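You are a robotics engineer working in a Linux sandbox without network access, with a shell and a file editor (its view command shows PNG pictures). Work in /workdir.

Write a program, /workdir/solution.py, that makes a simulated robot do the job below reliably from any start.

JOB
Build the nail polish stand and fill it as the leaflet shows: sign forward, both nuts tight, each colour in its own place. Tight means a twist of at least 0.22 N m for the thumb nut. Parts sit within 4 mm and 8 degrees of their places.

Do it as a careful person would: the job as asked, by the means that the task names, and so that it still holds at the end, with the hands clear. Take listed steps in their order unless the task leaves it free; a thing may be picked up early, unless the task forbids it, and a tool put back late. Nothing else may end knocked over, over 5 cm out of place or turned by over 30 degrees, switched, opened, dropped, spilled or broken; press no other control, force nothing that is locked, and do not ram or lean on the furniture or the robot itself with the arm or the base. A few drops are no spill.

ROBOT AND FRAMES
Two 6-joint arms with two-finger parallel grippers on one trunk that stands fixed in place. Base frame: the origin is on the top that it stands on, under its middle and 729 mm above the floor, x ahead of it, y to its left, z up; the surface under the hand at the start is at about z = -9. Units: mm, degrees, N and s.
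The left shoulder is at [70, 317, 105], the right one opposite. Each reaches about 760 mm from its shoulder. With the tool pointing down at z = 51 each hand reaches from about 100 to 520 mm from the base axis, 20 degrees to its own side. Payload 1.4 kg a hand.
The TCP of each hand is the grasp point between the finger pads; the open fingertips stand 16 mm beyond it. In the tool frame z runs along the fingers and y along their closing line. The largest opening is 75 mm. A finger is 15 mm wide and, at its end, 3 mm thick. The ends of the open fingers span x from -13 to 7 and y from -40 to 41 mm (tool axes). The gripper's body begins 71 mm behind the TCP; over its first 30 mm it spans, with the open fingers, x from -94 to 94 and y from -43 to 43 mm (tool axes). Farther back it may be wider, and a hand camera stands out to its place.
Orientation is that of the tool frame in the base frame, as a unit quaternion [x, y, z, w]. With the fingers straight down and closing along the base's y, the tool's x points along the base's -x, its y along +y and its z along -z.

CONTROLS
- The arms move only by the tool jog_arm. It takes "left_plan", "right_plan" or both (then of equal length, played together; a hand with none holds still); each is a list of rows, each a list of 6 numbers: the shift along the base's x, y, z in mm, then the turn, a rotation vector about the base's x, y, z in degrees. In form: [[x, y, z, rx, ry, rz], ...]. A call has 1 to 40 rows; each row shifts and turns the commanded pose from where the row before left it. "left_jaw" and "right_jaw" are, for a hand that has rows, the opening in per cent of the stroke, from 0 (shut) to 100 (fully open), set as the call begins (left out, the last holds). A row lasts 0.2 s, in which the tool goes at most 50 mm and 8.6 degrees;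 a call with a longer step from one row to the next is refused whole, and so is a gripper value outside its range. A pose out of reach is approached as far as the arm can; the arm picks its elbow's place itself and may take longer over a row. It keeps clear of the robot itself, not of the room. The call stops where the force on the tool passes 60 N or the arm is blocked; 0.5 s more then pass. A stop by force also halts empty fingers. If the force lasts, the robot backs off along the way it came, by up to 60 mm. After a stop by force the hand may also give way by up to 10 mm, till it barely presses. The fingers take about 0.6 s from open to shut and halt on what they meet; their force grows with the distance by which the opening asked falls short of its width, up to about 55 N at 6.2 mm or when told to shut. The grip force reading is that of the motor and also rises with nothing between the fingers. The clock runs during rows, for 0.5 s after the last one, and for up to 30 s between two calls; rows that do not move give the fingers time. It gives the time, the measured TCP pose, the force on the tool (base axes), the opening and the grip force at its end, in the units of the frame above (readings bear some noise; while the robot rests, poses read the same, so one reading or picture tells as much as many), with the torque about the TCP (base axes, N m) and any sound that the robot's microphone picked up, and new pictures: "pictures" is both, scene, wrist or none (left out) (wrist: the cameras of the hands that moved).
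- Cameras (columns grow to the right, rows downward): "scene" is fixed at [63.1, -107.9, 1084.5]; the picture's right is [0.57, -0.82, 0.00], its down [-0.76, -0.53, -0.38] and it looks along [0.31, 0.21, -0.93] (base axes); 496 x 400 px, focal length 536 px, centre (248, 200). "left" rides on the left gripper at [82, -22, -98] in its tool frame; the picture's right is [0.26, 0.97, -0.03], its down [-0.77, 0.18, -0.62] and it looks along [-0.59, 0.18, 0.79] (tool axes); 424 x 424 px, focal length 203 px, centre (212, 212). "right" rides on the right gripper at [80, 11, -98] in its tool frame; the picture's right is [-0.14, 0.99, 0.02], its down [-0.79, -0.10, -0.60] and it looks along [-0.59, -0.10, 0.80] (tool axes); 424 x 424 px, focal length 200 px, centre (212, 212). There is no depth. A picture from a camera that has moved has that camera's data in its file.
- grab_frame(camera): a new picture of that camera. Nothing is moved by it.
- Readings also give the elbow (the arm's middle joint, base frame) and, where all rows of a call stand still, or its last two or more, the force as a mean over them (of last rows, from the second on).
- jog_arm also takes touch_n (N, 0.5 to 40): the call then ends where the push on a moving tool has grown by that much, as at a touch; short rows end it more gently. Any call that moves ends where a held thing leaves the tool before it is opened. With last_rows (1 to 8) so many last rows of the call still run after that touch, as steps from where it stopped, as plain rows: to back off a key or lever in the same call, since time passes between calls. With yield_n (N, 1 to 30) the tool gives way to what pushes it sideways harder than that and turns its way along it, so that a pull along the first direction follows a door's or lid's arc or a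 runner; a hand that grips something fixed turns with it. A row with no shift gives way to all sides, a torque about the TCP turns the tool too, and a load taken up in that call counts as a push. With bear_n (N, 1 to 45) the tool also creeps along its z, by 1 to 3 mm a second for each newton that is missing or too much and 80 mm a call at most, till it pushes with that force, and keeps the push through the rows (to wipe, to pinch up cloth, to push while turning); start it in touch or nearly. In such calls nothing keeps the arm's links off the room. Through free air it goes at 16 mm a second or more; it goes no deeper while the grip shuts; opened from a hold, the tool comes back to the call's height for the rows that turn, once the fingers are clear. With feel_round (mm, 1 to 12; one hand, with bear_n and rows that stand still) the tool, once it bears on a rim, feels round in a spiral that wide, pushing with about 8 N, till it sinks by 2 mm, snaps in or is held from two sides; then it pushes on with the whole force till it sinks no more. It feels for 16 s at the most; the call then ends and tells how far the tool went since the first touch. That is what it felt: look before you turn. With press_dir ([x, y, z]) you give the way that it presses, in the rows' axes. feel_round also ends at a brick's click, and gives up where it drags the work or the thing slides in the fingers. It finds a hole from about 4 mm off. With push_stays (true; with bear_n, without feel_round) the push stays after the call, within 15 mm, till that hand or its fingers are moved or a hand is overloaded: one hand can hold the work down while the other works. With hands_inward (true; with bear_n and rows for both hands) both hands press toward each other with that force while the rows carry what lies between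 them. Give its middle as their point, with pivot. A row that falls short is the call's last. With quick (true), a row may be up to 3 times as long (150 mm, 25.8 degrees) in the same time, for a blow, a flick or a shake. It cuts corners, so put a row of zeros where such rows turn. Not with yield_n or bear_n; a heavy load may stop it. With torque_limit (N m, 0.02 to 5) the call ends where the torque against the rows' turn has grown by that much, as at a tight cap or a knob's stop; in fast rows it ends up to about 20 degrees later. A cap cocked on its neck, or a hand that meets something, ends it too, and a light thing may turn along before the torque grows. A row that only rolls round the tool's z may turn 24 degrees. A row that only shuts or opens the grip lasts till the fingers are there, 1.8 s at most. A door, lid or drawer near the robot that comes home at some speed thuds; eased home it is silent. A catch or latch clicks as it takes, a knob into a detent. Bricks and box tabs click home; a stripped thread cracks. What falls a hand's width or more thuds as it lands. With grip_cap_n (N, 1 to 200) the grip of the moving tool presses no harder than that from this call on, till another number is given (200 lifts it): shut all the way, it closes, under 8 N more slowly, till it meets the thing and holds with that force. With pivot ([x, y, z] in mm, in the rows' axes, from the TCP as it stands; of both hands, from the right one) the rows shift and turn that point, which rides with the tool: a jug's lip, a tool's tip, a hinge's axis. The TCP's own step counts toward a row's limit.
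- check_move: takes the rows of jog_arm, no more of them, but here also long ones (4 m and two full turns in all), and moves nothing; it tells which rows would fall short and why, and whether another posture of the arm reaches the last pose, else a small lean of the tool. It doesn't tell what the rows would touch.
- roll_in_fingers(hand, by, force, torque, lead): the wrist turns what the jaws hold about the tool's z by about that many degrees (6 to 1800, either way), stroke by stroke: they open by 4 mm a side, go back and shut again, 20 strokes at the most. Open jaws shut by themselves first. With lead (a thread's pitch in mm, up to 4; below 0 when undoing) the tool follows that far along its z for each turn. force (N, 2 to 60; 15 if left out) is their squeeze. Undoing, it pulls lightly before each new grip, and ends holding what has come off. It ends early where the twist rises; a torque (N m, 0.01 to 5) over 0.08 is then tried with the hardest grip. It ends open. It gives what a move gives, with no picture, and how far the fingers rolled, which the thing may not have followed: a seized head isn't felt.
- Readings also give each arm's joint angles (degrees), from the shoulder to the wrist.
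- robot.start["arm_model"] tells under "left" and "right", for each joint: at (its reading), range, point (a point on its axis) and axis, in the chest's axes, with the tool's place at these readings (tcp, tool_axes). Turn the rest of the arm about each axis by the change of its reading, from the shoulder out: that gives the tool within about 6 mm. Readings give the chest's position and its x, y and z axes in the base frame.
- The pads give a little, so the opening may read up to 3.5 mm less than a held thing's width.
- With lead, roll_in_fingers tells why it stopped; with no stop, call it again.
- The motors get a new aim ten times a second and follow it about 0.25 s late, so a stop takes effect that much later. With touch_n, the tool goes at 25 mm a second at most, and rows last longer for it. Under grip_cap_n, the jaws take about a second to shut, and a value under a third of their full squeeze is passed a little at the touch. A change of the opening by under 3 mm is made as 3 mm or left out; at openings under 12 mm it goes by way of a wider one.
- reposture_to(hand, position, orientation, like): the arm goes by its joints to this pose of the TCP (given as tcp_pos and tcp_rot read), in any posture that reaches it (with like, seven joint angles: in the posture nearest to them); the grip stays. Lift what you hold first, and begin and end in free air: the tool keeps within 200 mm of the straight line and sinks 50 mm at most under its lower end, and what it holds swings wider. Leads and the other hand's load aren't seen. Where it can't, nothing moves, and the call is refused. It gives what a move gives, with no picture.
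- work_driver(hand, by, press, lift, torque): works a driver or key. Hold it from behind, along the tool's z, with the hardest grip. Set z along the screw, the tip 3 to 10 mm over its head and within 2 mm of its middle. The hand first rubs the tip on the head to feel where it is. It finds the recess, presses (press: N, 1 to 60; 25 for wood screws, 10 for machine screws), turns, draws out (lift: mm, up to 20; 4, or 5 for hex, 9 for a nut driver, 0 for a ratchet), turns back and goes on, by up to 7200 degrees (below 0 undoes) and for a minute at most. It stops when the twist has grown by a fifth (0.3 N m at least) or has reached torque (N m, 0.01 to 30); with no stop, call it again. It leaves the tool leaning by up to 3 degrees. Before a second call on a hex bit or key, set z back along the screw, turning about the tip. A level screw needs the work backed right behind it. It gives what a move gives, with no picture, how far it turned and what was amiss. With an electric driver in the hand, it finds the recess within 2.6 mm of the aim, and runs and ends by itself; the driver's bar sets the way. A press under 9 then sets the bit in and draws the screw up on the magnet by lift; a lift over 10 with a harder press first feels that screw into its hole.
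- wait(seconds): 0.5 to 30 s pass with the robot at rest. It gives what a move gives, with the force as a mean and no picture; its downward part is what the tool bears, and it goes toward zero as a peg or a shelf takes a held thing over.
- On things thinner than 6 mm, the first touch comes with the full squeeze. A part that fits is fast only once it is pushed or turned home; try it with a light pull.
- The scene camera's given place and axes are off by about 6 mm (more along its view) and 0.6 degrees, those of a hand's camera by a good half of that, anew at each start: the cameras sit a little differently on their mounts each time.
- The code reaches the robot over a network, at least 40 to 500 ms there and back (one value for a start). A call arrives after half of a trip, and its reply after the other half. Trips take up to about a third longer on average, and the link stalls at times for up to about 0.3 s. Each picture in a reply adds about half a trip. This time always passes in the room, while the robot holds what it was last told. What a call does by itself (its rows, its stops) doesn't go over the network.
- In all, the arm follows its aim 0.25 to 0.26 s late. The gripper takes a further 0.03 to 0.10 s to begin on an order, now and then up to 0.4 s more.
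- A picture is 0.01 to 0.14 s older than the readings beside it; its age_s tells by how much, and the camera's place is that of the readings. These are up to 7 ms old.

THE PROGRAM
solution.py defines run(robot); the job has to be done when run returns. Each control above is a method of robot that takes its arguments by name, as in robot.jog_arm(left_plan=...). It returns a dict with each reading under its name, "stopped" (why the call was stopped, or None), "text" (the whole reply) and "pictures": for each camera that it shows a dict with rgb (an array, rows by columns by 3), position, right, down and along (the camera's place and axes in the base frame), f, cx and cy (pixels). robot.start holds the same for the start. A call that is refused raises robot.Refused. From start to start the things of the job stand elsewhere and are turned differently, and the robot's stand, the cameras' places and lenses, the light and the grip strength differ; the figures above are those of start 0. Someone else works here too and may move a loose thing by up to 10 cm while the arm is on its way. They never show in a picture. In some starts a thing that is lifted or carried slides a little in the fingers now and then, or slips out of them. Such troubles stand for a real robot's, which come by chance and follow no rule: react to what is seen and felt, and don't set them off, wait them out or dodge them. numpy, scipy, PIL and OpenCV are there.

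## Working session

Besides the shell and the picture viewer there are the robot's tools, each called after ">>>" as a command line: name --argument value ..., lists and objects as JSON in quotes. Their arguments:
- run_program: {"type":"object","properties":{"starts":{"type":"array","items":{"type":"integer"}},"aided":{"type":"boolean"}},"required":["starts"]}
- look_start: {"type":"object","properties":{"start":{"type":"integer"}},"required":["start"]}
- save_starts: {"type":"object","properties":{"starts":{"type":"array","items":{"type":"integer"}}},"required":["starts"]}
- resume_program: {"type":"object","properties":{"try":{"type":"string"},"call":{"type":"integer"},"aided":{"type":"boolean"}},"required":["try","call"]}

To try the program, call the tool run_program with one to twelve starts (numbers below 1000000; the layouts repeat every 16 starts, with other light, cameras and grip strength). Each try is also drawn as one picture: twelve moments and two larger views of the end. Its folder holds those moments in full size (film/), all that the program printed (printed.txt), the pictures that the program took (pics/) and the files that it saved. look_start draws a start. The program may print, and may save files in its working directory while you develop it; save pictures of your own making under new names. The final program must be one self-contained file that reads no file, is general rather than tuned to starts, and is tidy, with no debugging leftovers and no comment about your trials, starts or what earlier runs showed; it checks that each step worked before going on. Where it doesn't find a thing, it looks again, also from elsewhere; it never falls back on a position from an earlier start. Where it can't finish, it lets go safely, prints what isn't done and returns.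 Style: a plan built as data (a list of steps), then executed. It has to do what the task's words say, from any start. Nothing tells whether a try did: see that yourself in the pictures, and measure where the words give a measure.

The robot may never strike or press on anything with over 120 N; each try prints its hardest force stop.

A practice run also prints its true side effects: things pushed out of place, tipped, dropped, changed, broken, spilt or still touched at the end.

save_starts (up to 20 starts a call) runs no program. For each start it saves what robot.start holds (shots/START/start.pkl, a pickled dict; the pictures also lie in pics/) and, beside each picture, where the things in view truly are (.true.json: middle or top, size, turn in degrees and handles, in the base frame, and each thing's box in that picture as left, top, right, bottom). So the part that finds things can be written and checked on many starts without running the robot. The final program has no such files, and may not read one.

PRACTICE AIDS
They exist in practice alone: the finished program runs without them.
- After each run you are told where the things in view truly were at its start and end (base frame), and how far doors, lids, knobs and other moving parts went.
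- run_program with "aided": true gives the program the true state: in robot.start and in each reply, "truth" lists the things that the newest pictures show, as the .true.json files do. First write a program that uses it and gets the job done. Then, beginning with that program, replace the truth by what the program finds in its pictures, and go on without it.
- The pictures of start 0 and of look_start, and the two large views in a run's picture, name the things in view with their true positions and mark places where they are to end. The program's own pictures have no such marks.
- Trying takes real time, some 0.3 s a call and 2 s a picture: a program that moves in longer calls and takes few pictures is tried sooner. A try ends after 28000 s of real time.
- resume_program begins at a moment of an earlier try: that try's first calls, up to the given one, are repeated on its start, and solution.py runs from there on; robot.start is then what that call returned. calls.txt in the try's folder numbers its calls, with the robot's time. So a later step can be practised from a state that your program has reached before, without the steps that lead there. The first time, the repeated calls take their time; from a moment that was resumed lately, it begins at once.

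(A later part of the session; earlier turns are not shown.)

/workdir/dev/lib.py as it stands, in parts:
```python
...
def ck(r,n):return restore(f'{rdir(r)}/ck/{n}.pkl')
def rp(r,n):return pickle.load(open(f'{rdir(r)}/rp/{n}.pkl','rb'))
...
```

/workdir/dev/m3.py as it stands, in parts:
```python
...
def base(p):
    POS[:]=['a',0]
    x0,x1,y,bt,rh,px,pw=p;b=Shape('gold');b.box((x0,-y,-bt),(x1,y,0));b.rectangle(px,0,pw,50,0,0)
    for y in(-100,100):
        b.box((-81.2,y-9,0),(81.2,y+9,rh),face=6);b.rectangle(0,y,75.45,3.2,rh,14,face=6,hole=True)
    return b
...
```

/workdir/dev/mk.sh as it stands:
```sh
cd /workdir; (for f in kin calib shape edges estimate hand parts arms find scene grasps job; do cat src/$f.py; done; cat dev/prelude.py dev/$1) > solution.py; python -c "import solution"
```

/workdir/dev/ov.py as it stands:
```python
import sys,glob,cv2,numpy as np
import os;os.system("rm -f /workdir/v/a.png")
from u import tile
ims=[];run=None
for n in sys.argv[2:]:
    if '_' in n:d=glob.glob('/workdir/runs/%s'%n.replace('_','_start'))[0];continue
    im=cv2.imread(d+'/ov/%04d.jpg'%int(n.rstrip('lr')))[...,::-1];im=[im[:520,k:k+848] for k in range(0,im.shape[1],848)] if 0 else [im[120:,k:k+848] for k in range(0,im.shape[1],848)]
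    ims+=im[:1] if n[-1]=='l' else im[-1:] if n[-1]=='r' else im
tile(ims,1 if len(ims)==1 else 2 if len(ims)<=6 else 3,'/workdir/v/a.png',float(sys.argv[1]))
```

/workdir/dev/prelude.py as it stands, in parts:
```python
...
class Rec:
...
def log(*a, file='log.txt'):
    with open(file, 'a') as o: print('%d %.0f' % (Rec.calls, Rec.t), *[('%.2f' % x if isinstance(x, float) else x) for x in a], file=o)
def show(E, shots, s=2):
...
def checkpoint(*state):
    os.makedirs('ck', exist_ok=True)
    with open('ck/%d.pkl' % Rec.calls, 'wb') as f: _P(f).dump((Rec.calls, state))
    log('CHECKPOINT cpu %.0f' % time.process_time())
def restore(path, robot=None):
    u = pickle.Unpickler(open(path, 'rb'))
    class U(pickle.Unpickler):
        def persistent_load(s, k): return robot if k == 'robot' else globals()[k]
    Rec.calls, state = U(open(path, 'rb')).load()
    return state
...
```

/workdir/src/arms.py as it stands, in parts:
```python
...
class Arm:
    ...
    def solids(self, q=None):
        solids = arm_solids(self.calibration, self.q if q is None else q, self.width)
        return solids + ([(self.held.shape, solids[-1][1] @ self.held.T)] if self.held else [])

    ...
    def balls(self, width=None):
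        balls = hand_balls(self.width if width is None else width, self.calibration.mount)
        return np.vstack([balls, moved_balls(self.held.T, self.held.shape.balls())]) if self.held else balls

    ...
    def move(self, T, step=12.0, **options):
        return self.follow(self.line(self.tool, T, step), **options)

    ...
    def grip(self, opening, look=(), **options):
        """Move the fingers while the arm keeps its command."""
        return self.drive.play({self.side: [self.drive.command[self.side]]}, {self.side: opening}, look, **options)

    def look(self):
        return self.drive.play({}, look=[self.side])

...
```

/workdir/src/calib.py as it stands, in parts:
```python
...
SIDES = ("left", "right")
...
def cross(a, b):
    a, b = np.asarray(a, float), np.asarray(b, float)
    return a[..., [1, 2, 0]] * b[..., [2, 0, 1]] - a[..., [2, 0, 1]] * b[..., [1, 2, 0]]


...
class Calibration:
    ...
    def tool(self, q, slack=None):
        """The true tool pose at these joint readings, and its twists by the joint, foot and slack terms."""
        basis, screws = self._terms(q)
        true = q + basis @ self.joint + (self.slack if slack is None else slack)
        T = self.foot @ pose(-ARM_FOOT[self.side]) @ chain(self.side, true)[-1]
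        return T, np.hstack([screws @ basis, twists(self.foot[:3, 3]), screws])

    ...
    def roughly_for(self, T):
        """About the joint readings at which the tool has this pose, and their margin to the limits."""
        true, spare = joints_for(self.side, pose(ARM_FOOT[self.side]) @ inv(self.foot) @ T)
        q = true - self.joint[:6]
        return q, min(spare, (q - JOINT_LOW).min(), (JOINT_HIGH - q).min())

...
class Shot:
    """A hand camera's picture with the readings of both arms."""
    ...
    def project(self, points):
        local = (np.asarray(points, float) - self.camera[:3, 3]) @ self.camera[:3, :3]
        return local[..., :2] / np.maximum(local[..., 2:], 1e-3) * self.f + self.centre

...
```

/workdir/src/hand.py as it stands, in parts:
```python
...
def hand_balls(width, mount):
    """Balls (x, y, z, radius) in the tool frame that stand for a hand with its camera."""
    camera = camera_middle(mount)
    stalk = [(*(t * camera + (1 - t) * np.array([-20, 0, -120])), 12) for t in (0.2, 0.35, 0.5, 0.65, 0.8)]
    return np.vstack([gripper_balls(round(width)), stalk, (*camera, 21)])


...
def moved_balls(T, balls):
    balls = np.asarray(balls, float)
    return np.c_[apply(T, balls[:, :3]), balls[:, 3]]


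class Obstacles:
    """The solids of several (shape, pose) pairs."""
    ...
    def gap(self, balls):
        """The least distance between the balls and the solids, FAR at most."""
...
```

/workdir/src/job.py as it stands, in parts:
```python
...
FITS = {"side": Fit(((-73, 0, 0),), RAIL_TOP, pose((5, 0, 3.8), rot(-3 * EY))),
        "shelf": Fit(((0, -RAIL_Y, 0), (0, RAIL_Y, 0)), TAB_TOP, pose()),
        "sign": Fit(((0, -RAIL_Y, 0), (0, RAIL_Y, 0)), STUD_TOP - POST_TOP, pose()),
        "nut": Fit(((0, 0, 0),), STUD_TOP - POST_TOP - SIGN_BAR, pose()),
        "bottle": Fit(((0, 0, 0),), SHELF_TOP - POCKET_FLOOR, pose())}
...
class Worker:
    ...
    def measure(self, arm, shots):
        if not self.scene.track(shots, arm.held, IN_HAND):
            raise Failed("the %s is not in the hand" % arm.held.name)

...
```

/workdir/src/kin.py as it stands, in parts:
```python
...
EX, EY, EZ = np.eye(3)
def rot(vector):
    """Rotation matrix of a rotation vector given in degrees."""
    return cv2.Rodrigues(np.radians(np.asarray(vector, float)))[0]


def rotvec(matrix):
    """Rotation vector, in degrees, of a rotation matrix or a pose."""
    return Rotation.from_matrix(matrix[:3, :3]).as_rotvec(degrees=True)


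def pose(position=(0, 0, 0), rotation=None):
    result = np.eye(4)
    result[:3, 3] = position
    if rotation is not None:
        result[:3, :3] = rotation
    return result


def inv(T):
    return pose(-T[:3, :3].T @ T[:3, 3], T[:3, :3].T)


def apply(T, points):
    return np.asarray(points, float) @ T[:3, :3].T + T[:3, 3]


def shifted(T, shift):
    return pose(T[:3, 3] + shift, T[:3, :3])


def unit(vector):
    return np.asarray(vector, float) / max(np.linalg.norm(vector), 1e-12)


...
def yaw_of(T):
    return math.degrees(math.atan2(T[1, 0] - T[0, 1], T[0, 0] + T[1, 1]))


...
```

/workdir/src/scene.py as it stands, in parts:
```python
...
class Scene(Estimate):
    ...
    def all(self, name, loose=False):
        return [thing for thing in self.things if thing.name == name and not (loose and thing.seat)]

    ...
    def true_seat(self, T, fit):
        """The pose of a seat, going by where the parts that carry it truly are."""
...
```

```bash
cd /workdir; cat src/kin.py src/estimate.py; grep -n "def \|^class \|^[A-Z_]* *=" src/calib.py src/shape.py src/edges.py src/hand.py
```

```text
import collections
import functools
import itertools
import math
import time

import cv2
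import numpy as np
from scipy import linalg, ndimage, optimize, sparse, spatial
from scipy.spatial.transform import Rotation

# ---------------------------------------------------------------- poses

EX, EY, EZ = np.eye(3)


def rot(vector):
    """Rotation matrix of a rotation vector given in degrees."""
    return cv2.Rodrigues(np.radians(np.asarray(vector, float)))[0]


def rotvec(matrix):
    """Rotation vector, in degrees, of a rotation matrix or a pose."""
    return Rotation.from_matrix(matrix[:3, :3]).as_rotvec(degrees=True)


def pose(position=(0, 0, 0), rotation=None):
    result = np.eye(4)
    result[:3, 3] = position
    if rotation is not None:
        result[:3, :3] = rotation
    return result


def inv(T):
    return pose(-T[:3, :3].T @ T[:3, 3], T[:3, :3].T)


def apply(T, points):
    return np.asarray(points, float) @ T[:3, :3].T + T[:3, 3]


def shifted(T, shift):
    return pose(T[:3, 3] + shift, T[:3, :3])


def unit(vector):
    return np.asarray(vector, float) / max(np.linalg.norm(vector), 1e-12)


def wrap(angle, period=360.0):
    return (angle + period / 2) % period - period / 2


def yaw_of(T):
    return math.degrees(math.atan2(T[1, 0] - T[0, 1], T[0, 0] + T[1, 1]))


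def hand_turn(yaw, lean=0.0, roll=0.0):
    """Tool axes: fingers down, leaning away from the camera by lean, then turned by yaw."""
    return rot(EZ * yaw) @ rot(EX * roll) @ rot(-EY * lean) @ np.diag([-1.0, 1.0, -1.0])


# ---------------------------------------------------------------- arm kinematics

ARM_FOOT = {"left": np.array([60.0, 300.0, 105.0]), "right": np.array([60.0, -300.0, 105.0])}
JOINT_SIGN = {"left": np.array([-1, 1, 1, 1, 1, 1.0]), "right": np.array([1, 1, 1, 1, -1, -1.0])}
JOINT_ZERO = np.array([0, 0, 90, 90, 90, 0.0])
JOINT_LOW = np.array([-148, -88, -88, -178, -88, -118.0])
JOINT_HIGH = np.array([148, 118, 85, -2, 88, 118.0])
JOINT_AXES = (EZ, EY, EY, EY, EX, EZ)
LINKS = np.array([[20, 0, 0], [0, 0, 264], [245, 0, 60], [0, 0, -74], [0, 0, 0], [-44, 0, -166.3]])


def chain(side, q):
    """Poses of the six links, each at its joint, and of the tool."""
    T, frames = pose(ARM_FOOT[side]), []
    for angle, axis, link in zip(q, JOINT_AXES, LINKS):
        T = T @ pose(rotation=rot(axis * angle))
        frames.append(T)
        T = T @ pose(link)
    return frames + [T @ pose(rotation=hand_turn(0))]


def joints_for(side, T):
    """Joint angles for a tool pose, and how much farther the arm could stretch."""
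    R = T[:3, :3] @ np.diag([-1.0, 1.0, -1.0])
    wrist = T[:3, 3] - R @ LINKS[5] - ARM_FOOT[side]
    swing = math.atan2(wrist[1], wrist[0])
    M = rot(-EZ * math.degrees(swing)) @ R
    pitch = math.atan2(M[0, 2], M[2, 2])
    q5 = math.asin(max(-1.0, min(1.0, -M[1, 2])))
    q6 = math.atan2(M[1, 0], M[1, 1])
    out = math.hypot(wrist[0], wrist[1]) + 74 * math.sin(pitch) - 20
    up = wrist[2] + 74 * math.cos(pitch)
    upper, fore, span = 264.0, math.hypot(245, 60), math.hypot(out, up)
    spare = upper + fore - 6 - span
    span = max(30.0, min(span, upper + fore - 0.01))
    q2 = math.atan2(out, up) - math.acos((upper ** 2 + span ** 2 - fore ** 2) / (2 * upper * span))
    bend = math.acos((span ** 2 - upper ** 2 - fore ** 2) / (2 * upper * fore))
    q3 = bend - math.atan2(245, 60)
    q = np.degrees([swing, q2, q3, pitch - q2 - q3, q5, q6])
    return q, spare


# ---------------------------------------------------------------- the estimate of the scene

WIDE = ((24, 8.0, True), (14, 4.0, True), (7, 2.0, True), (3, 1.2, False), (2, 0.7, False))
NEAR = WIDE[2:]
FINE = ((4, 2.0, False),) + WIDE[3:]
ROUGH = ((8, 4.0, False),) + FINE


class Thing:
    """A shape with its pose: in the base frame, or in the tool frame of the hand that holds it."""

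    def __init__(self, name, shape, T):
        self.name, self.shape, self.T = name, shape, T
        self.holder = self.index = self.seat = None

    def pose_in(self, shot):
        return self.T if self.holder is None else shot.tool[self.holder][0] @ self.T


class Estimate:
    """An iterated Kalman filter over both arms' calibrations and the poses of all things."""

    def __init__(self, start):
        self.calibration = {side: Calibration(side, start) for side in SIDES}
        self.offset = {"left": 0, "right": 32}
        self.covariance = np.diag(np.tile(np.r_[Calibration.SIGMA, SLACK_SIGMA], 2) ** 2)
        self.things, self.fixtures = [], []

    def doubt(self, thing, sigma, axes=np.eye(3), about=(0, 0, 0)):
        """Take up a thing, or forget how well it was known; sigma holds along axes, at its point about."""
        if thing.index is None:
            thing.index = len(self.covariance)
            self.covariance = linalg.block_diag(self.covariance, np.eye(6))
        if thing not in self.things:
            self.things.append(thing)
        spread = linalg.block_diag(axes, axes)
        spread[:3, 3:] = cross(thing.T[:3, :3] @ about, np.radians(axes).T).T
        spread = spread * np.asarray(sigma, float)
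        own = slice(thing.index, thing.index + 6)
        self.covariance[own] = self.covariance[:, own] = 0
        self.covariance[own, own] = spread @ spread.T

    def arm_moved(self, side, degrees):
        """The error that the calibration leaves changes as an arm moves."""
        kept = SLACK_KEPT * math.exp(-degrees / 40)
        own = slice(self.offset[side] + 26, self.offset[side] + 32)
        self.calibration[side].slack = self.calibration[side].slack * kept
        self.covariance[own] *= kept[:, None]
        self.covariance[:, own] *= kept
        self.covariance[own, own] += np.diag(SLACK_SIGMA ** 2 * (1 - kept ** 2))

    def match(self, shot, thing, reach, by_colour=False):
        colours = colour_map(shot, thing.shape.colour) if by_colour else None
        return EdgeMatch(shot, thing.shape, thing.pose_in(shot), self.blockers(shot, thing), reach, colours,
                         clear_of_hand(shot))

    def blockers(self, shot, thing=None):
        """The (shape, pose) pairs that may hide a thing in a shot."""
        side = OTHER[shot.side]
        if "arm" not in shot.maps:
            shot.maps["arm"] = arm_solids(self.calibration[side], shot.q[side], shot.width[side])
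        others = [(other.shape, other.pose_in(shot)) for other in self.things if other is not thing]
        return others + self.fixtures + shot.maps["arm"]

    def try_fit(self, shots, thing, schedule, sigma):
        """Fit one thing with the cameras held as they are; gives its support."""
        firmness = np.diag(1 / np.asarray(sigma, float) ** 2)
        first, matches = thing.T, []
        for reach, scale, by_colour in schedule:
            matches = [m for m in (self.match(shot, thing, reach, by_colour) for shot in shots) if len(m.points) > 3]
            for _ in range(3):
                H, g = firmness.copy(), firmness @ difference(thing.T, first)
                for match in matches:
                    J = self._own_twists(thing, match.shot)
                    curve, slope = match.equations(thing.pose_in(match.shot), scale)
                    H, g = H + J.T @ curve @ J, g + J.T @ slope
                thing.T = nudged(thing.T, -np.linalg.solve(H, g))
        return sum((match.support() for match in matches), np.zeros(2))

    @staticmethod
    def _own_twists(thing, shot):
        axes = np.eye(3) if thing.holder is None else shot.tool[thing.holder][0][:3, :3]
        return twists(thing.pose_in(shot)[:3, 3], axes)

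    def update(self, shots, things, schedule=FINE, bundle=None, fingers=False):
        """Improve the whole estimate by what the shots show of the things."""
        known = len(self.covariance)
        slacks = {id(self.calibration[side].slack): (self.offset[side] + 26, self.calibration[side].slack)
                  for side in SIDES}
        for shot in shots:
            for slack in shot.slack.values():
                slacks.setdefault(id(slack), (known + 6 * (len(slacks) - 2), slack))
        past = [slack for index, slack in slacks.values() if index >= known]
        firmness = linalg.block_diag(np.linalg.inv(self.covariance), *[np.diag(SLACK_SIGMA ** -2)] * len(past))
        moved = np.concatenate([np.zeros(known)] + past)

        def of_tool(shot, side):
            J, at, slack_at = np.zeros((6, len(moved))), self.offset[side], slacks[id(shot.slack[side])][0]
            J[:, np.r_[at:at + 20, slack_at:slack_at + 6]] = shot.tool[side][1]
            return J

        def of_camera(shot):
            J, at = of_tool(shot, shot.side), self.offset[shot.side] + 20
            J[:, at:at + 6] = twists(shot.camera[:3, 3], shot.tool[shot.side][0][:3, :3])
            return J

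        def of_thing(shot, thing):
            J = np.zeros((6, len(moved))) if thing.holder is None else of_tool(shot, thing.holder)
            if thing.index is not None:
                J[:, thing.index:thing.index + 6] = self._own_twists(thing, shot)
            return J

        for shot in shots:
            shot.refresh()
        for reach, scale, by_colour in schedule:
            pairs = [(thing, self.match(shot, thing, reach, by_colour)) for shot in shots for thing in things]
            if fingers:
                pairs += [(finger, EdgeMatch(shot, finger.shape, finger.pose_in(shot), [], reach,
                                             colour_map(shot, "dark") if by_colour else None))
                          for shot in shots for finger in fingers_in(shot)]
            pairs = [(thing, match) for thing, match in pairs if len(match.points) > 3]
            for _ in range(3):
                H, g = firmness.copy(), firmness @ moved
                if bundle is not None:
                    J = np.vstack([of_camera(shot) for shot in bundle.shots])
                    curve, slope = bundle.equations(scale)
                    H, g = H + J.T @ curve @ J, g + J.T @ slope
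                for thing, match in pairs:
                    J = of_thing(match.shot, thing) - of_camera(match.shot)
                    used = np.flatnonzero(J.any(0))
                    curve, slope = match.equations(thing.pose_in(match.shot), scale)
                    H[np.ix_(used, used)] += J[:, used].T @ curve @ J[:, used]
                    g[used] += J[:, used].T @ slope
                step = -np.linalg.solve(H, g)
                moved += step
                for side, at in self.offset.items():
                    self.calibration[side].step(step[at:at + 26])
                for at, slack in slacks.values():
                    slack += step[at:at + 6]
                for thing in self.things:
                    thing.T = nudged(thing.T, step[thing.index:thing.index + 6])
                for shot in shots:
                    shot.refresh()
        covariance = np.linalg.inv(H)[:known, :known]
        self.covariance = (covariance + covariance.T) / 2
        return {thing: sum((m.support() for t, m in pairs if t is thing), np.zeros(2)) for thing in things}
src/calib.py:5:SIDES = ("left", "right")
src/calib.py:6:OTHER = {"left": "right", "right": "left"}
src/calib.py:7:LINK_MASSES = ((1, (0, 0, 130), 1.47), (2, (120, 0, 55), 0.98), (3, (55, 0, -60), 0.47),
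src/calib.py:9:READING_WEIGHTS = np.array([0.25, 0.25, 0.25, 0.7, 0.7, 0.7])
src/calib.py:11:SLACK_SIGMA = np.array([0.3, 0.2, 0.15, 0.17, 0.18, 0.2])
src/calib.py:12:SLACK_KEPT = np.array([0.85, 0.95, 0.95, 0.9, 0.7, 0.6])
src/calib.py:15:def cross(a, b):
src/calib.py:20:def nudged(T, step):
src/calib.py:25:def difference(A, B):
src/calib.py:30:def twists(centre, axes=np.eye(3)):
src/calib.py:39:def read_pose(reply, side):
src/calib.py:43:def read_joints(reply, side):
src/calib.py:51:def camera_pose(picture):
src/calib.py:56:class Calibration:
src/calib.py:62:    def __init__(self, side, start):
src/calib.py:69:    def step(self, change):
src/calib.py:74:    def _terms(self, q):
src/calib.py:85:    def tool(self, q, slack=None):
src/calib.py:92:    def frames(self, q):
src/calib.py:97:    def roughly_for(self, T):
src/calib.py:103:    def readings_for(self, T):
src/calib.py:108:    def torques(self, q, point, force):
src/calib.py:113:class Shot:
src/calib.py:116:    def __init__(self, reply, side, calibrations):
src/calib.py:128:    def refresh(self, sides=SIDES):
src/calib.py:133:    def project(self, points):
src/calib.py:137:    def rays(self, pixels):
src/calib.py:141:    def inside(self, pixels, border=3):
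src/calib.py:145:def feature_tracks(shots, features, tolerance):
src/calib.py:149:    def root(key):
src/calib.py:184:class Bundle:
src/calib.py:187:    def __init__(self, shots, tracks):
src/calib.py:196:    def _linearise(self):
src/calib.py:213:    def equations(self, scale):
src/calib.py:217:        def total(index, size, terms):
src/calib.py:238:    def points(self):
src/shape.py:5:class Shape:
src/shape.py:12:    def __init__(self, colour):
src/shape.py:18:    def solid(self, low, high, is_round=False):
src/shape.py:25:    def line(self, a, b, first, second, widths=(50, 50), step=2.5):
src/shape.py:33:    def outline(self, corners, normal, depth, face=50, hole=False, step=2.5):
src/shape.py:40:    def rectangle(self, x, y, half_x, half_y, z, depth, **options):
src/shape.py:44:    def prism(self, corners, normal, depth, face=50, step=2.5):
src/shape.py:54:    def box(self, low, high, face=None, step=2.5):
src/shape.py:60:    def taper(self, x, low, high):
src/shape.py:67:    def ring(self, centre, radius, normal, depth, hole=False):
src/shape.py:74:    def flank(self, x, y, low, high):
src/shape.py:81:    def post(self, x, y, radius, z0, z1):
src/shape.py:84:    def balls(self):
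src/shape.py:88:    def edges_from(self, eye):
src/shape.py:102:    def hides(self, eye, points, shrink=0.25):
src/shape.py:116:    def distance(self, points):
src/edges.py:5:def sample(image, pixels):
src/edges.py:13:def hidden(eye, points, things, shrink=0.25):
src/edges.py:28:class EdgeMatch:
src/edges.py:35:    def __init__(self, shot, shape, T, others, reach, colour_map=None, free=None, border=3):
src/edges.py:65:    def _search(self, along, reach, colour_map, free):
src/edges.py:85:    def equations(self, T, scale):
src/edges.py:103:    def support(self, within=0.8):
src/hand.py:6:FINGER_CUTS = ((16, -6, 2.8), (-10, -29, 7.2), (-30, -50, 16), (-50, -76, 25), (-62, -97, 30), (-72, -97, 32))
src/hand.py:7:FINGER_FRONT = 7.0
src/hand.py:10:def finger_shape(way):
src/hand.py:22:FINGER_SHAPES = {way: finger_shape(way) for way in (-1, 1)}
src/hand.py:25:def fingers_in(shot):
src/hand.py:33:def hand_mask(shot):
src/hand.py:47:def clear_of_hand(shot):
src/hand.py:56:FINGER_LEVELS = (16, 11, 6, 0, -6, -13, -21, -30, -40, -51, -62)
src/hand.py:57:LINK_SHAPES = {0: Shape(None).post(0, 0, 58, -105, 45),
src/hand.py:61:LINK_BALLS = {1: [(0, 0, z, 48) for z in (170, 220, 264)],
src/hand.py:66:def finger_cut(z):
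src/hand.py:72:def camera_middle(mount):
src/hand.py:77:def gripper_balls(width):
src/hand.py:88:def hand_balls(width, mount):
src/hand.py:95:def hand_shape(width, mount):
src/hand.py:106:def arm_solids(calibration, q, width):
src/hand.py:113:def moved_balls(T, balls):
src/hand.py:118:class Obstacles:
src/hand.py:123:    def __init__(self, placed):
src/hand.py:130:    def gap(self, balls):
```

```bash
cd /workdir; tail -12 runs/021_start99/log.txt | cut -c1-200; cd dev; python ov.py 1 021_99 149
```

```text
141 404 22.60 76.45
142 406 track nut [ 0.11  0.09  0.01 -0.17  0.4   0.08] 0.80* 79/82 0.03
142 406 22.60 92.64
142 406 travel left [-41.22  19.42 -29.12 -12.56 -12.92 -28.22] 3
143 410 travel right [ 17.22  10.44 -35.75 -10.64  33.09  55.29] 2
145 415 track nut [-0.22  0.06  0.   -0.21 -0.72  0.1 ] 0.77* 851/947 -0.08
147 419 track nut [ 0.13 -0.01 -0.14 -0.13  0.08  0.06] 0.75* 869/958 0.24
148 422 track nut [ 0.03 -0.05 -0.03  0.03 -0.02 -0.01] 0.78* 855/953 0.23
148 422 peck [1.21 1.04 0.2 ] [-0.52 -0.68  0.04] [0. 0. 0. 0. 0. 0.] 4.00
149 425 track nut [ 0.35  0.06 -0.37 -0.23  0.28  0.11] 0.82* 861/956 0.12
149 425 peck [-0.55 -0.37 -3.88] [0.71 0.03 0.11] [-0.73 -0.68  0.    0.1   0.13  0.  ] 4.00
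149 425 CHECKPOINT cpu 4
```

View /workdir/v/a.png

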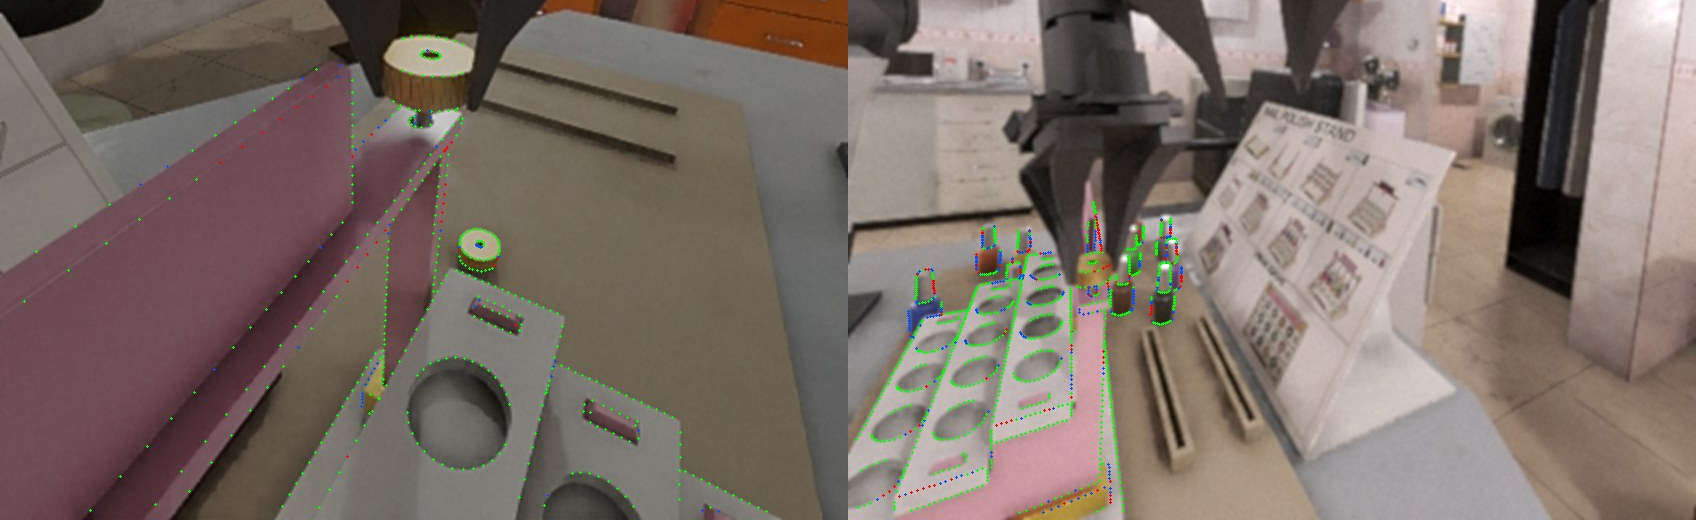

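```bash
cd /workdir; sed -n 56,112p src/calib.py; sed -n 56,141p src/hand.py
cat > dev/e2.py <<'E'
def run(robot):
  try:
    w,thing,hop=restore('/workdir/runs/021_start99/ck/149.pkl',Rec(robot));D=w.drive;E=w.scene;a=hop.arm
    seat=E.true_seat(hop.goal,FITS['nut']);aim=np.array([-.3,-.4,0])
    def at(yaw,z):return shifted(seat@pose((0,0,z),rot(EZ*yaw)),aim)@inv(thing.T)
    def state(tag):
        T=inv(seat)@a.tool@thing.T;lag=D.command[a.side]-a.q
        log(tag,T[:3,3],'yaw %.1f'%yaw_of(T),'tilt',T[:2,2]*57.3,'lag',lag,'tq',np.array(D.reply[a.side+'_torque']),a.width);return yaw_of(T),T[2,3]
    room=a.room();yaw,z=state('start')
    for y in range(-180,180,15):
        q,m=a.calibration.roughly_for(at(y,3));log(y,q,'%.1f %.1f %.1f'%(m,a.gap(q,room,hand_balls(35,a.calibration.mount)),a.gap(q,Obstacles(a.other.solids()),a.balls())),file='range.txt')
    for h in (4,1):
        w.measure(a,a.move(at(yaw,h),2,touching=True,look=SIDES));state('push %d'%h)
    checkpoint(w,thing,hop)
  except Exception: log(traceback.format_exc());show(E,a.look());checkpoint(w,thing,hop)
E
sh dev/mk.sh e2.py
```

```text
class Calibration:
    """An arm's errors: joint zeros, sag and play under its own weight, its foot and its camera's mount."""

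    SIGMA = np.array([1.0, 1.0, 1.0, 2.5, 2.5, 2.5, 0.03, 0.04, 0.15, 0.25, 0.12, 0.12, 0.12, 0.08,
                      10, 10, 10, 0.3, 0.3, 0.1, 3, 3, 3, 0.25, 0.25, 0.25])

    def __init__(self, side, start):
        self.side = side
        self.joint = np.r_[np.zeros(6), 0.055, 0.06, 0.38, 0.45, 0.15, 0.15, 0.15, 0.07]
        self.foot = pose(ARM_FOOT[side])
        self.mount = inv(read_pose(start, side)) @ camera_pose(start["pictures"][side])
        self.slack = np.zeros(6)

    def step(self, change):
        self.joint = self.joint + change[:14]
        self.foot = nudged(self.foot, change[14:20])
        self.mount = nudged(self.mount, change[20:])

    def _terms(self, q):
        frames = chain(self.side, q)
        points = np.array([F[:3, 3] for F in frames[:6]])
        axes = np.array([F[:3, :3] @ axis for F, axis in zip(frames, JOINT_AXES)])
        torque = np.zeros(6)
        for link, centre, mass in LINK_MASSES:
            lever = apply(frames[link], centre) - points[:link + 1]
            torque[:link + 1] += (cross(lever, -0.00981 * mass * EZ) * axes[:link + 1]).sum(1)
        basis = np.hstack([np.eye(6), np.diag(torque)[:, 1:5], np.diag(np.tanh(torque / 0.1))[:, 1:5]])
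        return basis, np.radians(np.vstack([cross(points, axes).T, axes.T]))

    def tool(self, q, slack=None):
        """The true tool pose at these joint readings, and its twists by the joint, foot and slack terms."""
        basis, screws = self._terms(q)
        true = q + basis @ self.joint + (self.slack if slack is None else slack)
        T = self.foot @ pose(-ARM_FOOT[self.side]) @ chain(self.side, true)[-1]
        return T, np.hstack([screws @ basis, twists(self.foot[:3, 3]), screws])

    def frames(self, q):
        """The true poses of the links and of the tool."""
        true = q + self._terms(q)[0] @ self.joint
        return self.foot @ pose(-ARM_FOOT[self.side]) @ np.array(chain(self.side, true))

    def roughly_for(self, T):
        """About the joint readings at which the tool has this pose, and their margin to the limits."""
        true, spare = joints_for(self.side, pose(ARM_FOOT[self.side]) @ inv(self.foot) @ T)
        q = true - self.joint[:6]
        return q, min(spare, (q - JOINT_LOW).min(), (JOINT_HIGH - q).min())

    def readings_for(self, T):
        """The joint readings at which the tool truly has this pose."""
        q = self.roughly_for(T)[0]
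        return q + self.joint[:6] - self._terms(q)[0] @ self.joint - self.slack * SLACK_KEPT

    def torques(self, q, point, force):
        """The joint torques (N mm) that make the tool push with a force at a point."""
        return np.degrees(self._terms(q)[1]).T @ np.r_[force, cross(point, force)]


FINGER_LEVELS = (16, 11, 6, 0, -6, -13, -21, -30, -40, -51, -62)
LINK_SHAPES = {0: Shape(None).post(0, 0, 58, -105, 45),
               1: Shape(None).post(0, 0, 48, -35, 300),
               2: Shape(None).solid((-40, -42, -38), (60, 42, 95)).solid((60, -38, 25), (278, 38, 95)),
               3: Shape(None).solid((-33, -33, -107), (82, 33, 0))}
LINK_BALLS = {1: [(0, 0, z, 48) for z in (170, 220, 264)],
              2: [(x, 0, 60, 42) for x in (45, 95, 145, 195, 245)],
              3: [(0, 0, -74, 36), (62, 0, -74, 36), (50, 0, -30, 30)]}


def finger_cut(z):
    """The x of a finger's back edge and its thickness at this z."""
    levels, backs, widths = np.array(FINGER_CUTS[::-1], float).T
    return np.interp(z, levels, backs), np.interp(z, levels, widths)


def camera_middle(mount):
    return apply(mount, (0, 0, -16))


@functools.lru_cache(None)
def gripper_balls(width):
    balls = []
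    for z in FINGER_LEVELS:
        back, thick = finger_cut(z)
        for x in np.linspace(back, FINGER_FRONT, 3 + int(-back / 14)):
            balls += [(x, way * (width / 2 + y), z, 0) for way in (-1, 1) for y in (0, thick)]
    balls += [(x, y, z, 10) for x in np.linspace(-88, -1, 6) for y in np.linspace(-36, 36, 6) for z in (-72, -96)]
    balls += [(x, y, -84, 10) for x in (-88, -1) for y in np.linspace(-36, 36, 6)]
    return np.array(balls + [(-44, 0, z, 31) for z in (-105, -122, -140)], float)


def hand_balls(width, mount):
    """Balls (x, y, z, radius) in the tool frame that stand for a hand with its camera."""
    camera = camera_middle(mount)
    stalk = [(*(t * camera + (1 - t) * np.array([-20, 0, -120])), 12) for t in (0.2, 0.35, 0.5, 0.65, 0.8)]
    return np.vstack([gripper_balls(round(width)), stalk, (*camera, 21)])


def hand_shape(width, mount):
    camera = camera_middle(mount)
    shape = Shape(None).solid((-97, -45, -105), (8, 45, -63)).post(-44, 0, 30, -166, -105)
    shape.solid(camera - 17, camera + 17).solid((-20, min(camera[1], 0) - 8, -130), (camera[0], max(camera[1], 0) + 8, -106))
    for low, high in zip(FINGER_LEVELS, FINGER_LEVELS[1:]):
        back, thick = finger_cut(high)
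        for way in (-1, 1):
            shape.solid((back, way * (width / 2 - 0.5), low + 1), (FINGER_FRONT + 1, way * (width / 2 + thick + 1), high))
    return shape


def arm_solids(calibration, q, width):
    """The (shape, pose) pairs of an arm with its hand."""
    frames = calibration.frames(q)
    links = [(shape, frames[link]) for link, shape in LINK_SHAPES.items()]
    return links + [(hand_shape(width, calibration.mount), frames[-1])]


def moved_balls(T, balls):
    balls = np.asarray(balls, float)
    return np.c_[apply(T, balls[:, :3]), balls[:, 3]]


class Obstacles:
    """The solids of several (shape, pose) pairs."""

    FAR = 40.0

    def __init__(self, placed):
        self.centre = np.vstack([apply(T, shape.solids[:, :3]) for shape, T in placed])
        self.axes = np.array([T[:3, :3] for shape, T in placed for _ in shape.solids])
        solids = np.vstack([shape.solids for shape, _ in placed])
        self.half, self.is_round = solids[:, 3:6], solids[:, 6] > 0
        self.extent = np.einsum("nij,nj->ni", np.abs(self.axes), self.half) + self.FAR

    def gap(self, balls):
        """The least distance between the balls and the solids, FAR at most."""
        low, high = (balls[:, :3] - balls[:, 3:]).min(0), (balls[:, :3] + balls[:, 3:]).max(0)
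        near = ((self.centre + self.extent > low) & (self.centre - self.extent < high)).all(1)
        if not near.any():
            return self.FAR
        offset = np.abs(self.axes[near].transpose(0, 2, 1) @ (balls[:, :3].T - self.centre[near, :, None]))
        is_round = self.is_round[near]
        offset[is_round, 0], offset[is_round, 1] = np.hypot(offset[is_round, 0], offset[is_round, 1]), -99
        offset -= self.half[near, :, None]
        distance = np.sqrt((np.maximum(offset, 0) ** 2).sum(1)) + np.minimum(offset.max(1), 0)
        return min(self.FAR, (distance - balls[:, 3]).min())
```

>>> resume_program --try "021_start99" --call 149

```text
start 99: the program ran to its end; ended at 428 s after 2 calls; force stops 0; side effects: ps nut0 is still touched; picture: runs/022_start99/film.png
truly, at the start (base frame, mm): stepped side middle [397.0, 107.0, 84.0], turned 2.0 degrees; stepped side middle [456.0, 115.0, 84.0], turned 4.0 degrees; polish shelf middle [285.0, -308.0, 18.0], turned 88.0 degrees; polish shelf middle [354.0, -331.0, 18.0], turned -97.0 degrees; polish shelf middle [433.0, -319.0, 18.0], turned 92.0 degrees; header sign middle [496.0, -296.0, 33.0], turned 100.0 degrees; display polish bottle middle [421.0, 449.0, 37.0], turned 19.0 degrees; display polish bottle middle [387.0, 262.0, 37.0], turned 64.0 degrees; display polish bottle middle [262.0, 391.0, 37.0], turned 27.0 degrees; display polish bottle middle [405.0, 353.0, 37.0], turned 90.0 degrees; display polish bottle middle [454.0, 294.0, 37.0], turned 118.0 degrees; display polish bottle middle [180.0, 295.0, 37.0], turned 128.0 degrees; display polish bottle middle [340.0, 421.0, 37.0], turned 58.0 degrees; display polish bottle middle [317.0, 376.0, 37.0],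 turned 2.0 degrees; display polish bottle middle [266.0, 284.0, 37.0], turned -1.0 degrees; display polish bottle middle [460.0, 380.0, 37.0], turned 24.0 degrees
truly, at the end (base frame, mm): stepped side middle [272.0, 220.0, 100.0], turned -88.0 degrees; stepped side middle [280.0, 20.0, 100.0], turned -88.0 degrees; polish shelf middle [223.0, 118.0, 50.0], turned -88.0 degrees; polish shelf middle [267.0, 120.0, 75.0], turned 92.0 degrees; polish shelf middle [311.0, 121.0, 100.0], turned -88.0 degrees; header sign middle [343.0, 121.0, 185.0], turned 92.0 degrees; display polish bottle middle [421.0, 449.0, 37.0], turned 19.0 degrees; display polish bottle middle [387.0, 262.0, 37.0], turned 64.0 degrees; display polish bottle middle [262.0, 391.0, 37.0], turned 27.0 degrees; display polish bottle middle [405.0, 353.0, 37.0], turned 90.0 degrees; display polish bottle middle [454.0, 294.0, 37.0], turned 118.0 degrees; display polish bottle middle [180.0, 295.0, 37.0], turned 128.0 degrees; display polish bottle middle [340.0, 421.0, 37.0], turned 58.0 degrees; display polish bottle middle [317.0, 376.0, 37.0], turned 2.0 degrees; display polish bottle middle [266.0, 284.0, 37.0], turned -1.0 degrees; display polish bottle middle [460.0, 380.0, 37.0], turned 24.0 degrees
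```

```bash
cd /workdir; ls runs | tail -1; cat runs/022_start99/log.txt runs/022_start99/range.txt | cut -c1-200
```

```text
022_start99
149 0 start [-0.55 -0.37  8.12] yaw -74.9 tilt [ 0.   -0.71] lag [-0.07 -0.8   0.05 -0.23  0.05 -0.07] tq [ 0.02 -0.01  0.01] 22.60
150 426 track nut [-1.23  0.22  1.37  0.14 -1.09 -0.06] 0.81* 756/947 0.03
150 426 push 4 [ 0.7  -1.9   4.98] yaw -75.0 tilt [-0.52  1.17] lag [ 0.39 -0.55 -0.16  0.15 -1.08 -0.3 ] tq [ 0.03 -0.07  0.02] 22.60
151 428 track nut [ 0.1   0.01 -0.11 -0.01  0.05  0.01] 0.84* 777/946 0.20
151 428 push 1 [ 0.69 -1.94  4.97] yaw -75.0 tilt [-0.53  0.98] lag [ 0.2   1.04 -1.43  1.63  0.36 -0.1 ] tq [-0.08 -0.12  0.03] 22.60
151 428 CHECKPOINT cpu 1
149 0 -180 [ -40.95   52.81  -75.26   41.94  -15.61 -139.05] -43.9 -0.9 40.0
149 0 -165 [ -40.1    51.89  -75.26   38.47  -19.71 -124.75] -40.5 -1.7 40.0
149 0 -150 [ -39.49   50.75  -75.26   34.05  -22.67 -109.54] -36.0 -2.9 40.0
149 0 -135 [-39.17  39.11 -54.08  18.05 -24.16 -93.5 ] -20.1 0.9 40.0
149 0 -120 [-39.17  31.72 -41.67   6.2  -23.94 -76.94] -8.2 3.3 40.0
149 0 -105 [-39.52  26.08 -32.72  -3.7  -21.91 -60.29] 1.7 4.8 40.0
149 0 -90 [-40.21  21.71 -26.   -11.74 -18.18 -43.96] 9.7 5.7 40.0
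149 0 -75 [-41.21  18.56 -21.27 -17.65 -13.03 -28.14] 15.7 3.4 40.0
149 0 -60 [-42.46  16.61 -18.41 -21.28  -6.87 -12.82] 19.3 0.2 40.0
149 0 -45 [-43.85  15.88 -17.37 -22.55  -0.18   2.19] 20.6 -2.4 40.0
149 0 -30 [-45.26  16.36 -18.12 -21.48   6.54  17.18] 19.5 -2.3 40.0
149 0 -15 [-46.56  18.06 -20.69 -18.07  12.77  32.43] 16.1 -2.1 40.0
149 0 0 [-47.66  20.98 -25.1  -12.39  18.04  48.15] 10.4 -0.2 33.6
149 0 15 [-48.46  25.11 -31.45  -4.63  21.91  64.36] 2.6 0.9 24.7
149 0 30 [-48.93  30.48 -39.93   4.95  24.11  80.89] -7.0 2.4 17.6
149 0 45 [-49.05  37.42 -51.4   16.28  24.5   97.36] -18.3 1.5 11.8
149 0 60 [-48.83  50.39 -75.26  33.65  23.16 113.34] -35.6 2.8 8.8
149 0 75 [-48.31  51.58 -75.26  38.11  20.33 128.54] -40.1 -0.9 13.9
149 0 90 [-47.54  52.56 -75.26  41.65  16.33 142.85] -43.7 -2.2 19.0
149 0 105 [-46.57  53.29 -75.26  44.18  11.47 156.37] -46.2 -2.8 24.5
149 0 120 [-45.47  53.76 -75.26  45.71   6.08 169.3 ] -51.3 -1.5 31.6
149 0 135 [ -44.29   53.94  -75.26   46.25    0.42 -178.08] -60.1 -2.3 39.5
149 0 150 [ -43.1    53.85  -75.26   45.81   -5.26 -165.46] -47.8 -1.7 40.0
149 0 165 [ -41.97   53.47  -75.26   44.39  -10.69 -152.55] -46.4 -2.6 40.0
```

```bash
cd /workdir/dev; cat lib.py; cat > n1.py <<'E'
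from lib import *
ims=[]
for r,c in (('021_99',148),('021_99',149),('022_99',150),('022_99',151)):
    d=rp(r,c);row=[]
    for s,(x,y) in (('left',(210,280)),('right',(300,182))):
        im=d['pictures'][s]['rgb'];h=36 if s=='left' else 24
        row.append(cv2.resize(im[y-h:y+h,x-h:x+h][::-1,::-1],(400,400),interpolation=cv2.INTER_CUBIC))
    ims.append(np.vstack(row))
cv2.imwrite('/workdir/v/a.png',np.hstack(ims)[...,::-1])
E
python n1.py
```

```text
import os;os.environ['OPENBLAS_NUM_THREADS']='1'
import sys
from u import *
for f in 'kin calib shape edges estimate hand parts arms find scene grasps job'.split():exec(compile(open(f'/workdir/src/{f}.py').read(),f'/workdir/src/{f}.py','exec'))
cv2.setNumThreads(1)
def draw(E,v,things=None,s=2,crop=None):
    v.refresh();im=cv2.resize(v.rgb,None,fx=s,fy=s,interpolation=cv2.INTER_CUBIC)
    for t in things or E.things:
        m=E.match(v,t,2)
        if not len(m.points):continue
        m.equations(t.pose_in(v),.6)
        for p,e in zip(m.pixels,m.miss):cv2.circle(im,tuple(np.round((p+.5)*s-.5).astype(int)),1,(0,255,0) if abs(e)<.5 else (0,80,255) if abs(e)<1 else (255,0,0),-1)
    return im[::-1,::-1]
log=lambda *a:None
show=lambda *a:None
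def mkarms(E,start):
    D=Drive(type('R',(),dict(start=start)),E);A=[Arm(s,D,E) for s in SIDES];A[0].other=A[1];A[1].other=A[0];return D,A
def views(E,S):
    for v in S:v.refresh()
    return [dict(rgb=v.rgb,f=v.f,C=inv(E.base.T)@v.camera) for v in S]
import ast
def replies(run):
    out={}
    for blk in open(glob.glob(f'/workdir/runs/{run}*/replies.txt')[0]).read()[1:].split('\n#'):
        d={}
        for l in blk.split('\n')[1:]:
            if ': ' in l:
                k,v=l.split(': ',1)
                try:d[k]=ast.literal_eval(v)
                except Exception:pass
        out[int(blk.split()[0])]=d
    return out
_s=open('/workdir/dev/prelude.py').read()
exec(_s[:_s.index('def log(')]+_s[_s.index('class _P'):])
def rdir(r):return glob.glob('/workdir/runs/'+(r.replace('_','_start') if '_' in r and 'start' not in r else r+'*'))[0]
def ck(r,n):return restore(f'{rdir(r)}/ck/{n}.pkl')
def rp(r,n):return pickle.load(open(f'{rdir(r)}/rp/{n}.pkl','rb'))
def pic(run,name):
    p=json.load(open(f'{rdir(run)}/pics/{name}.json'));p['rgb']=np.array(Image.open(f'{rdir(run)}/pics/{name}.png'))[...,:3];return p
log=lambda *a,**k:None
record=checkpoint=lambda *a:None
def tr(r,n):return restore(f"{rdir(r)}/tr/{n}.pkl")
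```

View /workdir/v/a.png

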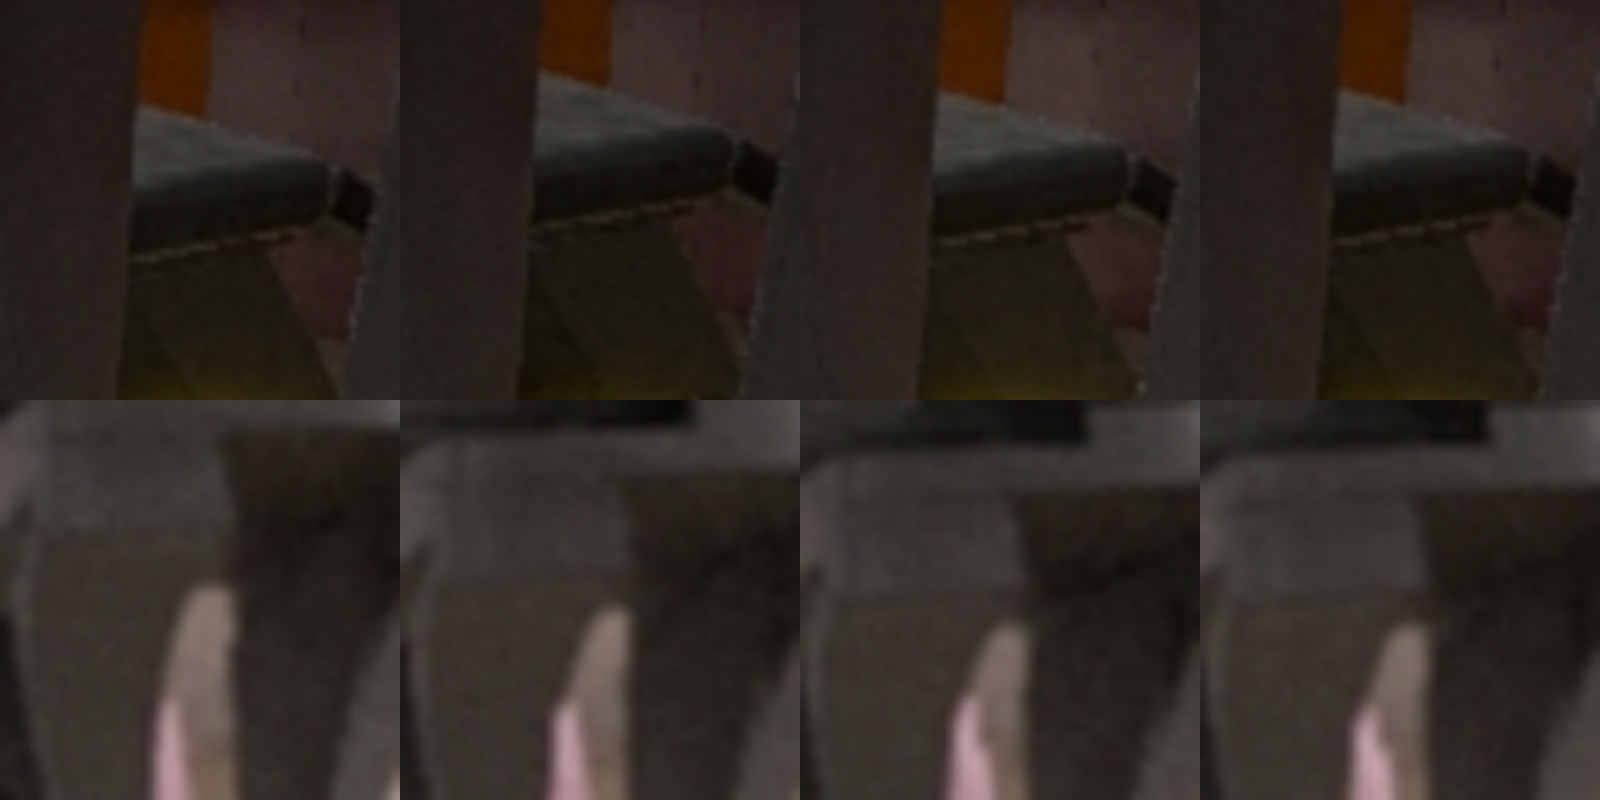

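```bash
cd /workdir/dev; cat > zoom.py <<'E'
# zoom.py CKRUN CKN x y z halfmm RUN calls.. : crops round a stand-frame point
from lib import *
w=ck(sys.argv[1],int(sys.argv[2]))[0];E=w.scene;P=apply(E.base.T,[float(a) for a in sys.argv[3:6]]);H=float(sys.argv[6]);ims=[]
for a in sys.argv[7:]:
    if '_' in a:r=a;continue
    d=rp(r,int(a));row=[]
    for s in SIDES:
        if s not in d['pictures']:row.append(np.zeros((360,360,3),np.uint8));continue
        v=Shot(d,s,E.calibration);c=v.camera[:3,3];z=unit(P-c);x=unit(cross(z,EZ));y=cross(z,x)
        g=np.linspace(-H,H,360);px=v.project(P+g[None,:,None]*x+g[:,None,None]*y).astype(np.float32)
        row.append(cv2.remap(v.rgb,px[...,0],px[...,1],cv2.INTER_CUBIC))
    ims.append(np.vstack(row))
cv2.imwrite('/workdir/v/a.png',np.hstack(ims)[...,::-1])
E
python zoom.py 022_99 151 67 -100 160 22 021_99 147 148 149 022_99 151
```

```text
(no output)
```

View /workdir/v/a.png

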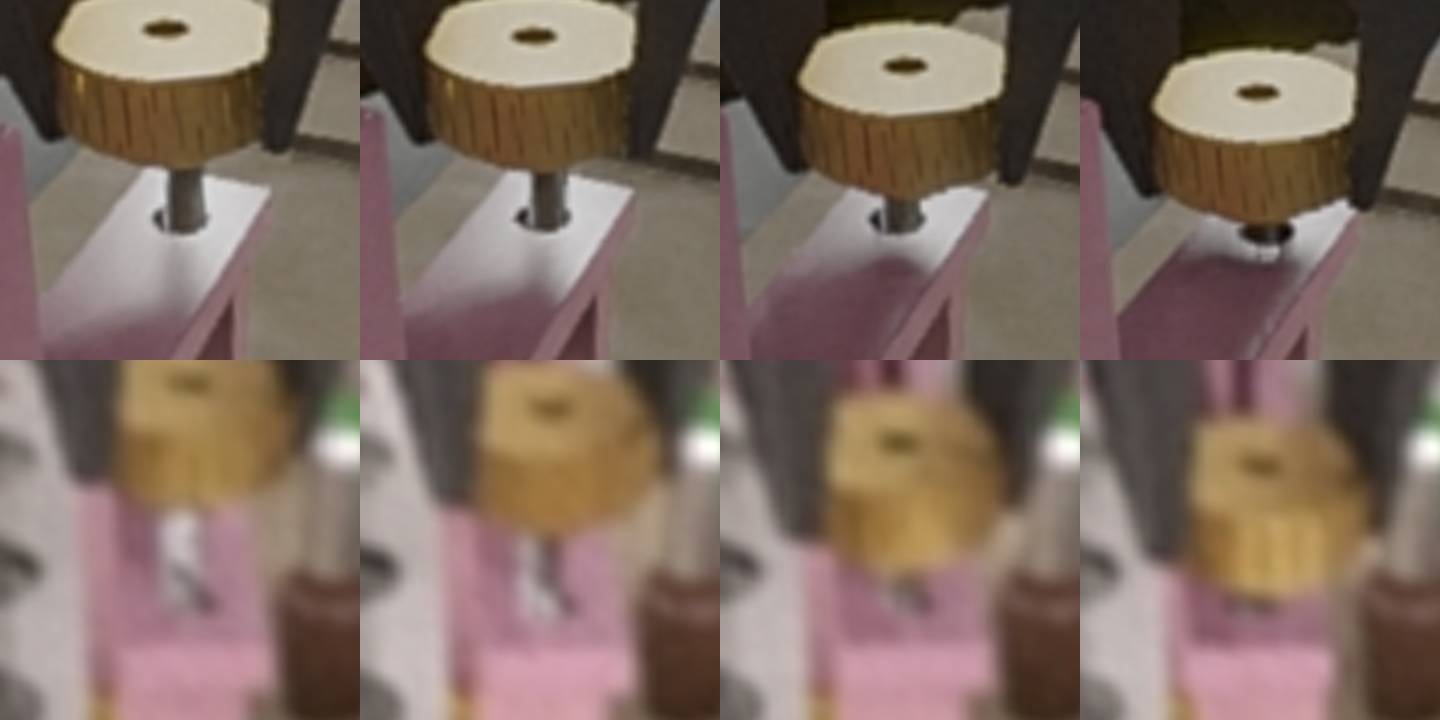

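```bash
cd /workdir/dev; cat > n2.py <<'E'
from lib import *
w,thing,hop=ck('022_99',151);E=w.scene;a=hop.arm;seat=hop.goal;room=a.room()
B=hand_balls(35,a.calibration.mount);print(thing.T[:3,3],rotvec(inv(thing.T)),inv(thing.T)[:3,3],inv(thing.T)[:3,2],hop.grip.T[:3,2:].T,a.calibration.mount[:3,3])
for y in range(-90,20,15):
    T=seat@pose((0,0,3),rot(EZ*y))@inv(thing.T);b=moved_balls(T,B);g=[room.gap(x[None]) for x in b];i=np.argmin(g)
    print(y,'%.1f'%g[i],B[i],apply(inv(E.base.T),b[i,:3]))
print([ (t.name,(inv(E.base.T)@t.T)[:3,3],t.shape.solids[-1]) for t in E.all('sign')])
E
python n2.py
```

```text
[ 1.15  0.47 20.4 ] [ -0.16 156.56  -0.75] [-7.06 -0.29 19.18] [ 0.4  -0.01 -0.92] [[ 0.42  0.   -0.91]
 [-4.65  0.   19.97]] [ 79.55 -16.31 -90.73]
-90 8.6 [ 7.  17.5 16.   0. ] [ 84.04 -92.87 156.55]
-75 6.7 [ 7.  17.5 16.   0. ] [ 81.62 -88.71 156.55]
-60 4.9 [ 7.  17.5 16.   0. ] [ 78.2  -85.31 156.55]
-45 4.6 [  7.    29.54 -21.     0.  ] [ 72.35 -63.76 190.38]
-30 4.4 [  7.    29.54 -21.     0.  ] [ 62.79 -63.61 190.38]
-15 4.7 [ 7.  20.3 16.   0. ] [ 65.26 -78.99 156.52]
0 4.7 [ 7.  20.3 16.   0. ] [ 59.88 -80.15 156.52]
15 5.6 [ 7.  17.5 16.   0. ] [ 55.71 -85.38 156.55]
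[('sign', array([ 67.22,  -1.21, 145.7 ]), array([ 0. ,  0. , 23.9,  2.5, 59.8, 17.9,  0. ]))]
```

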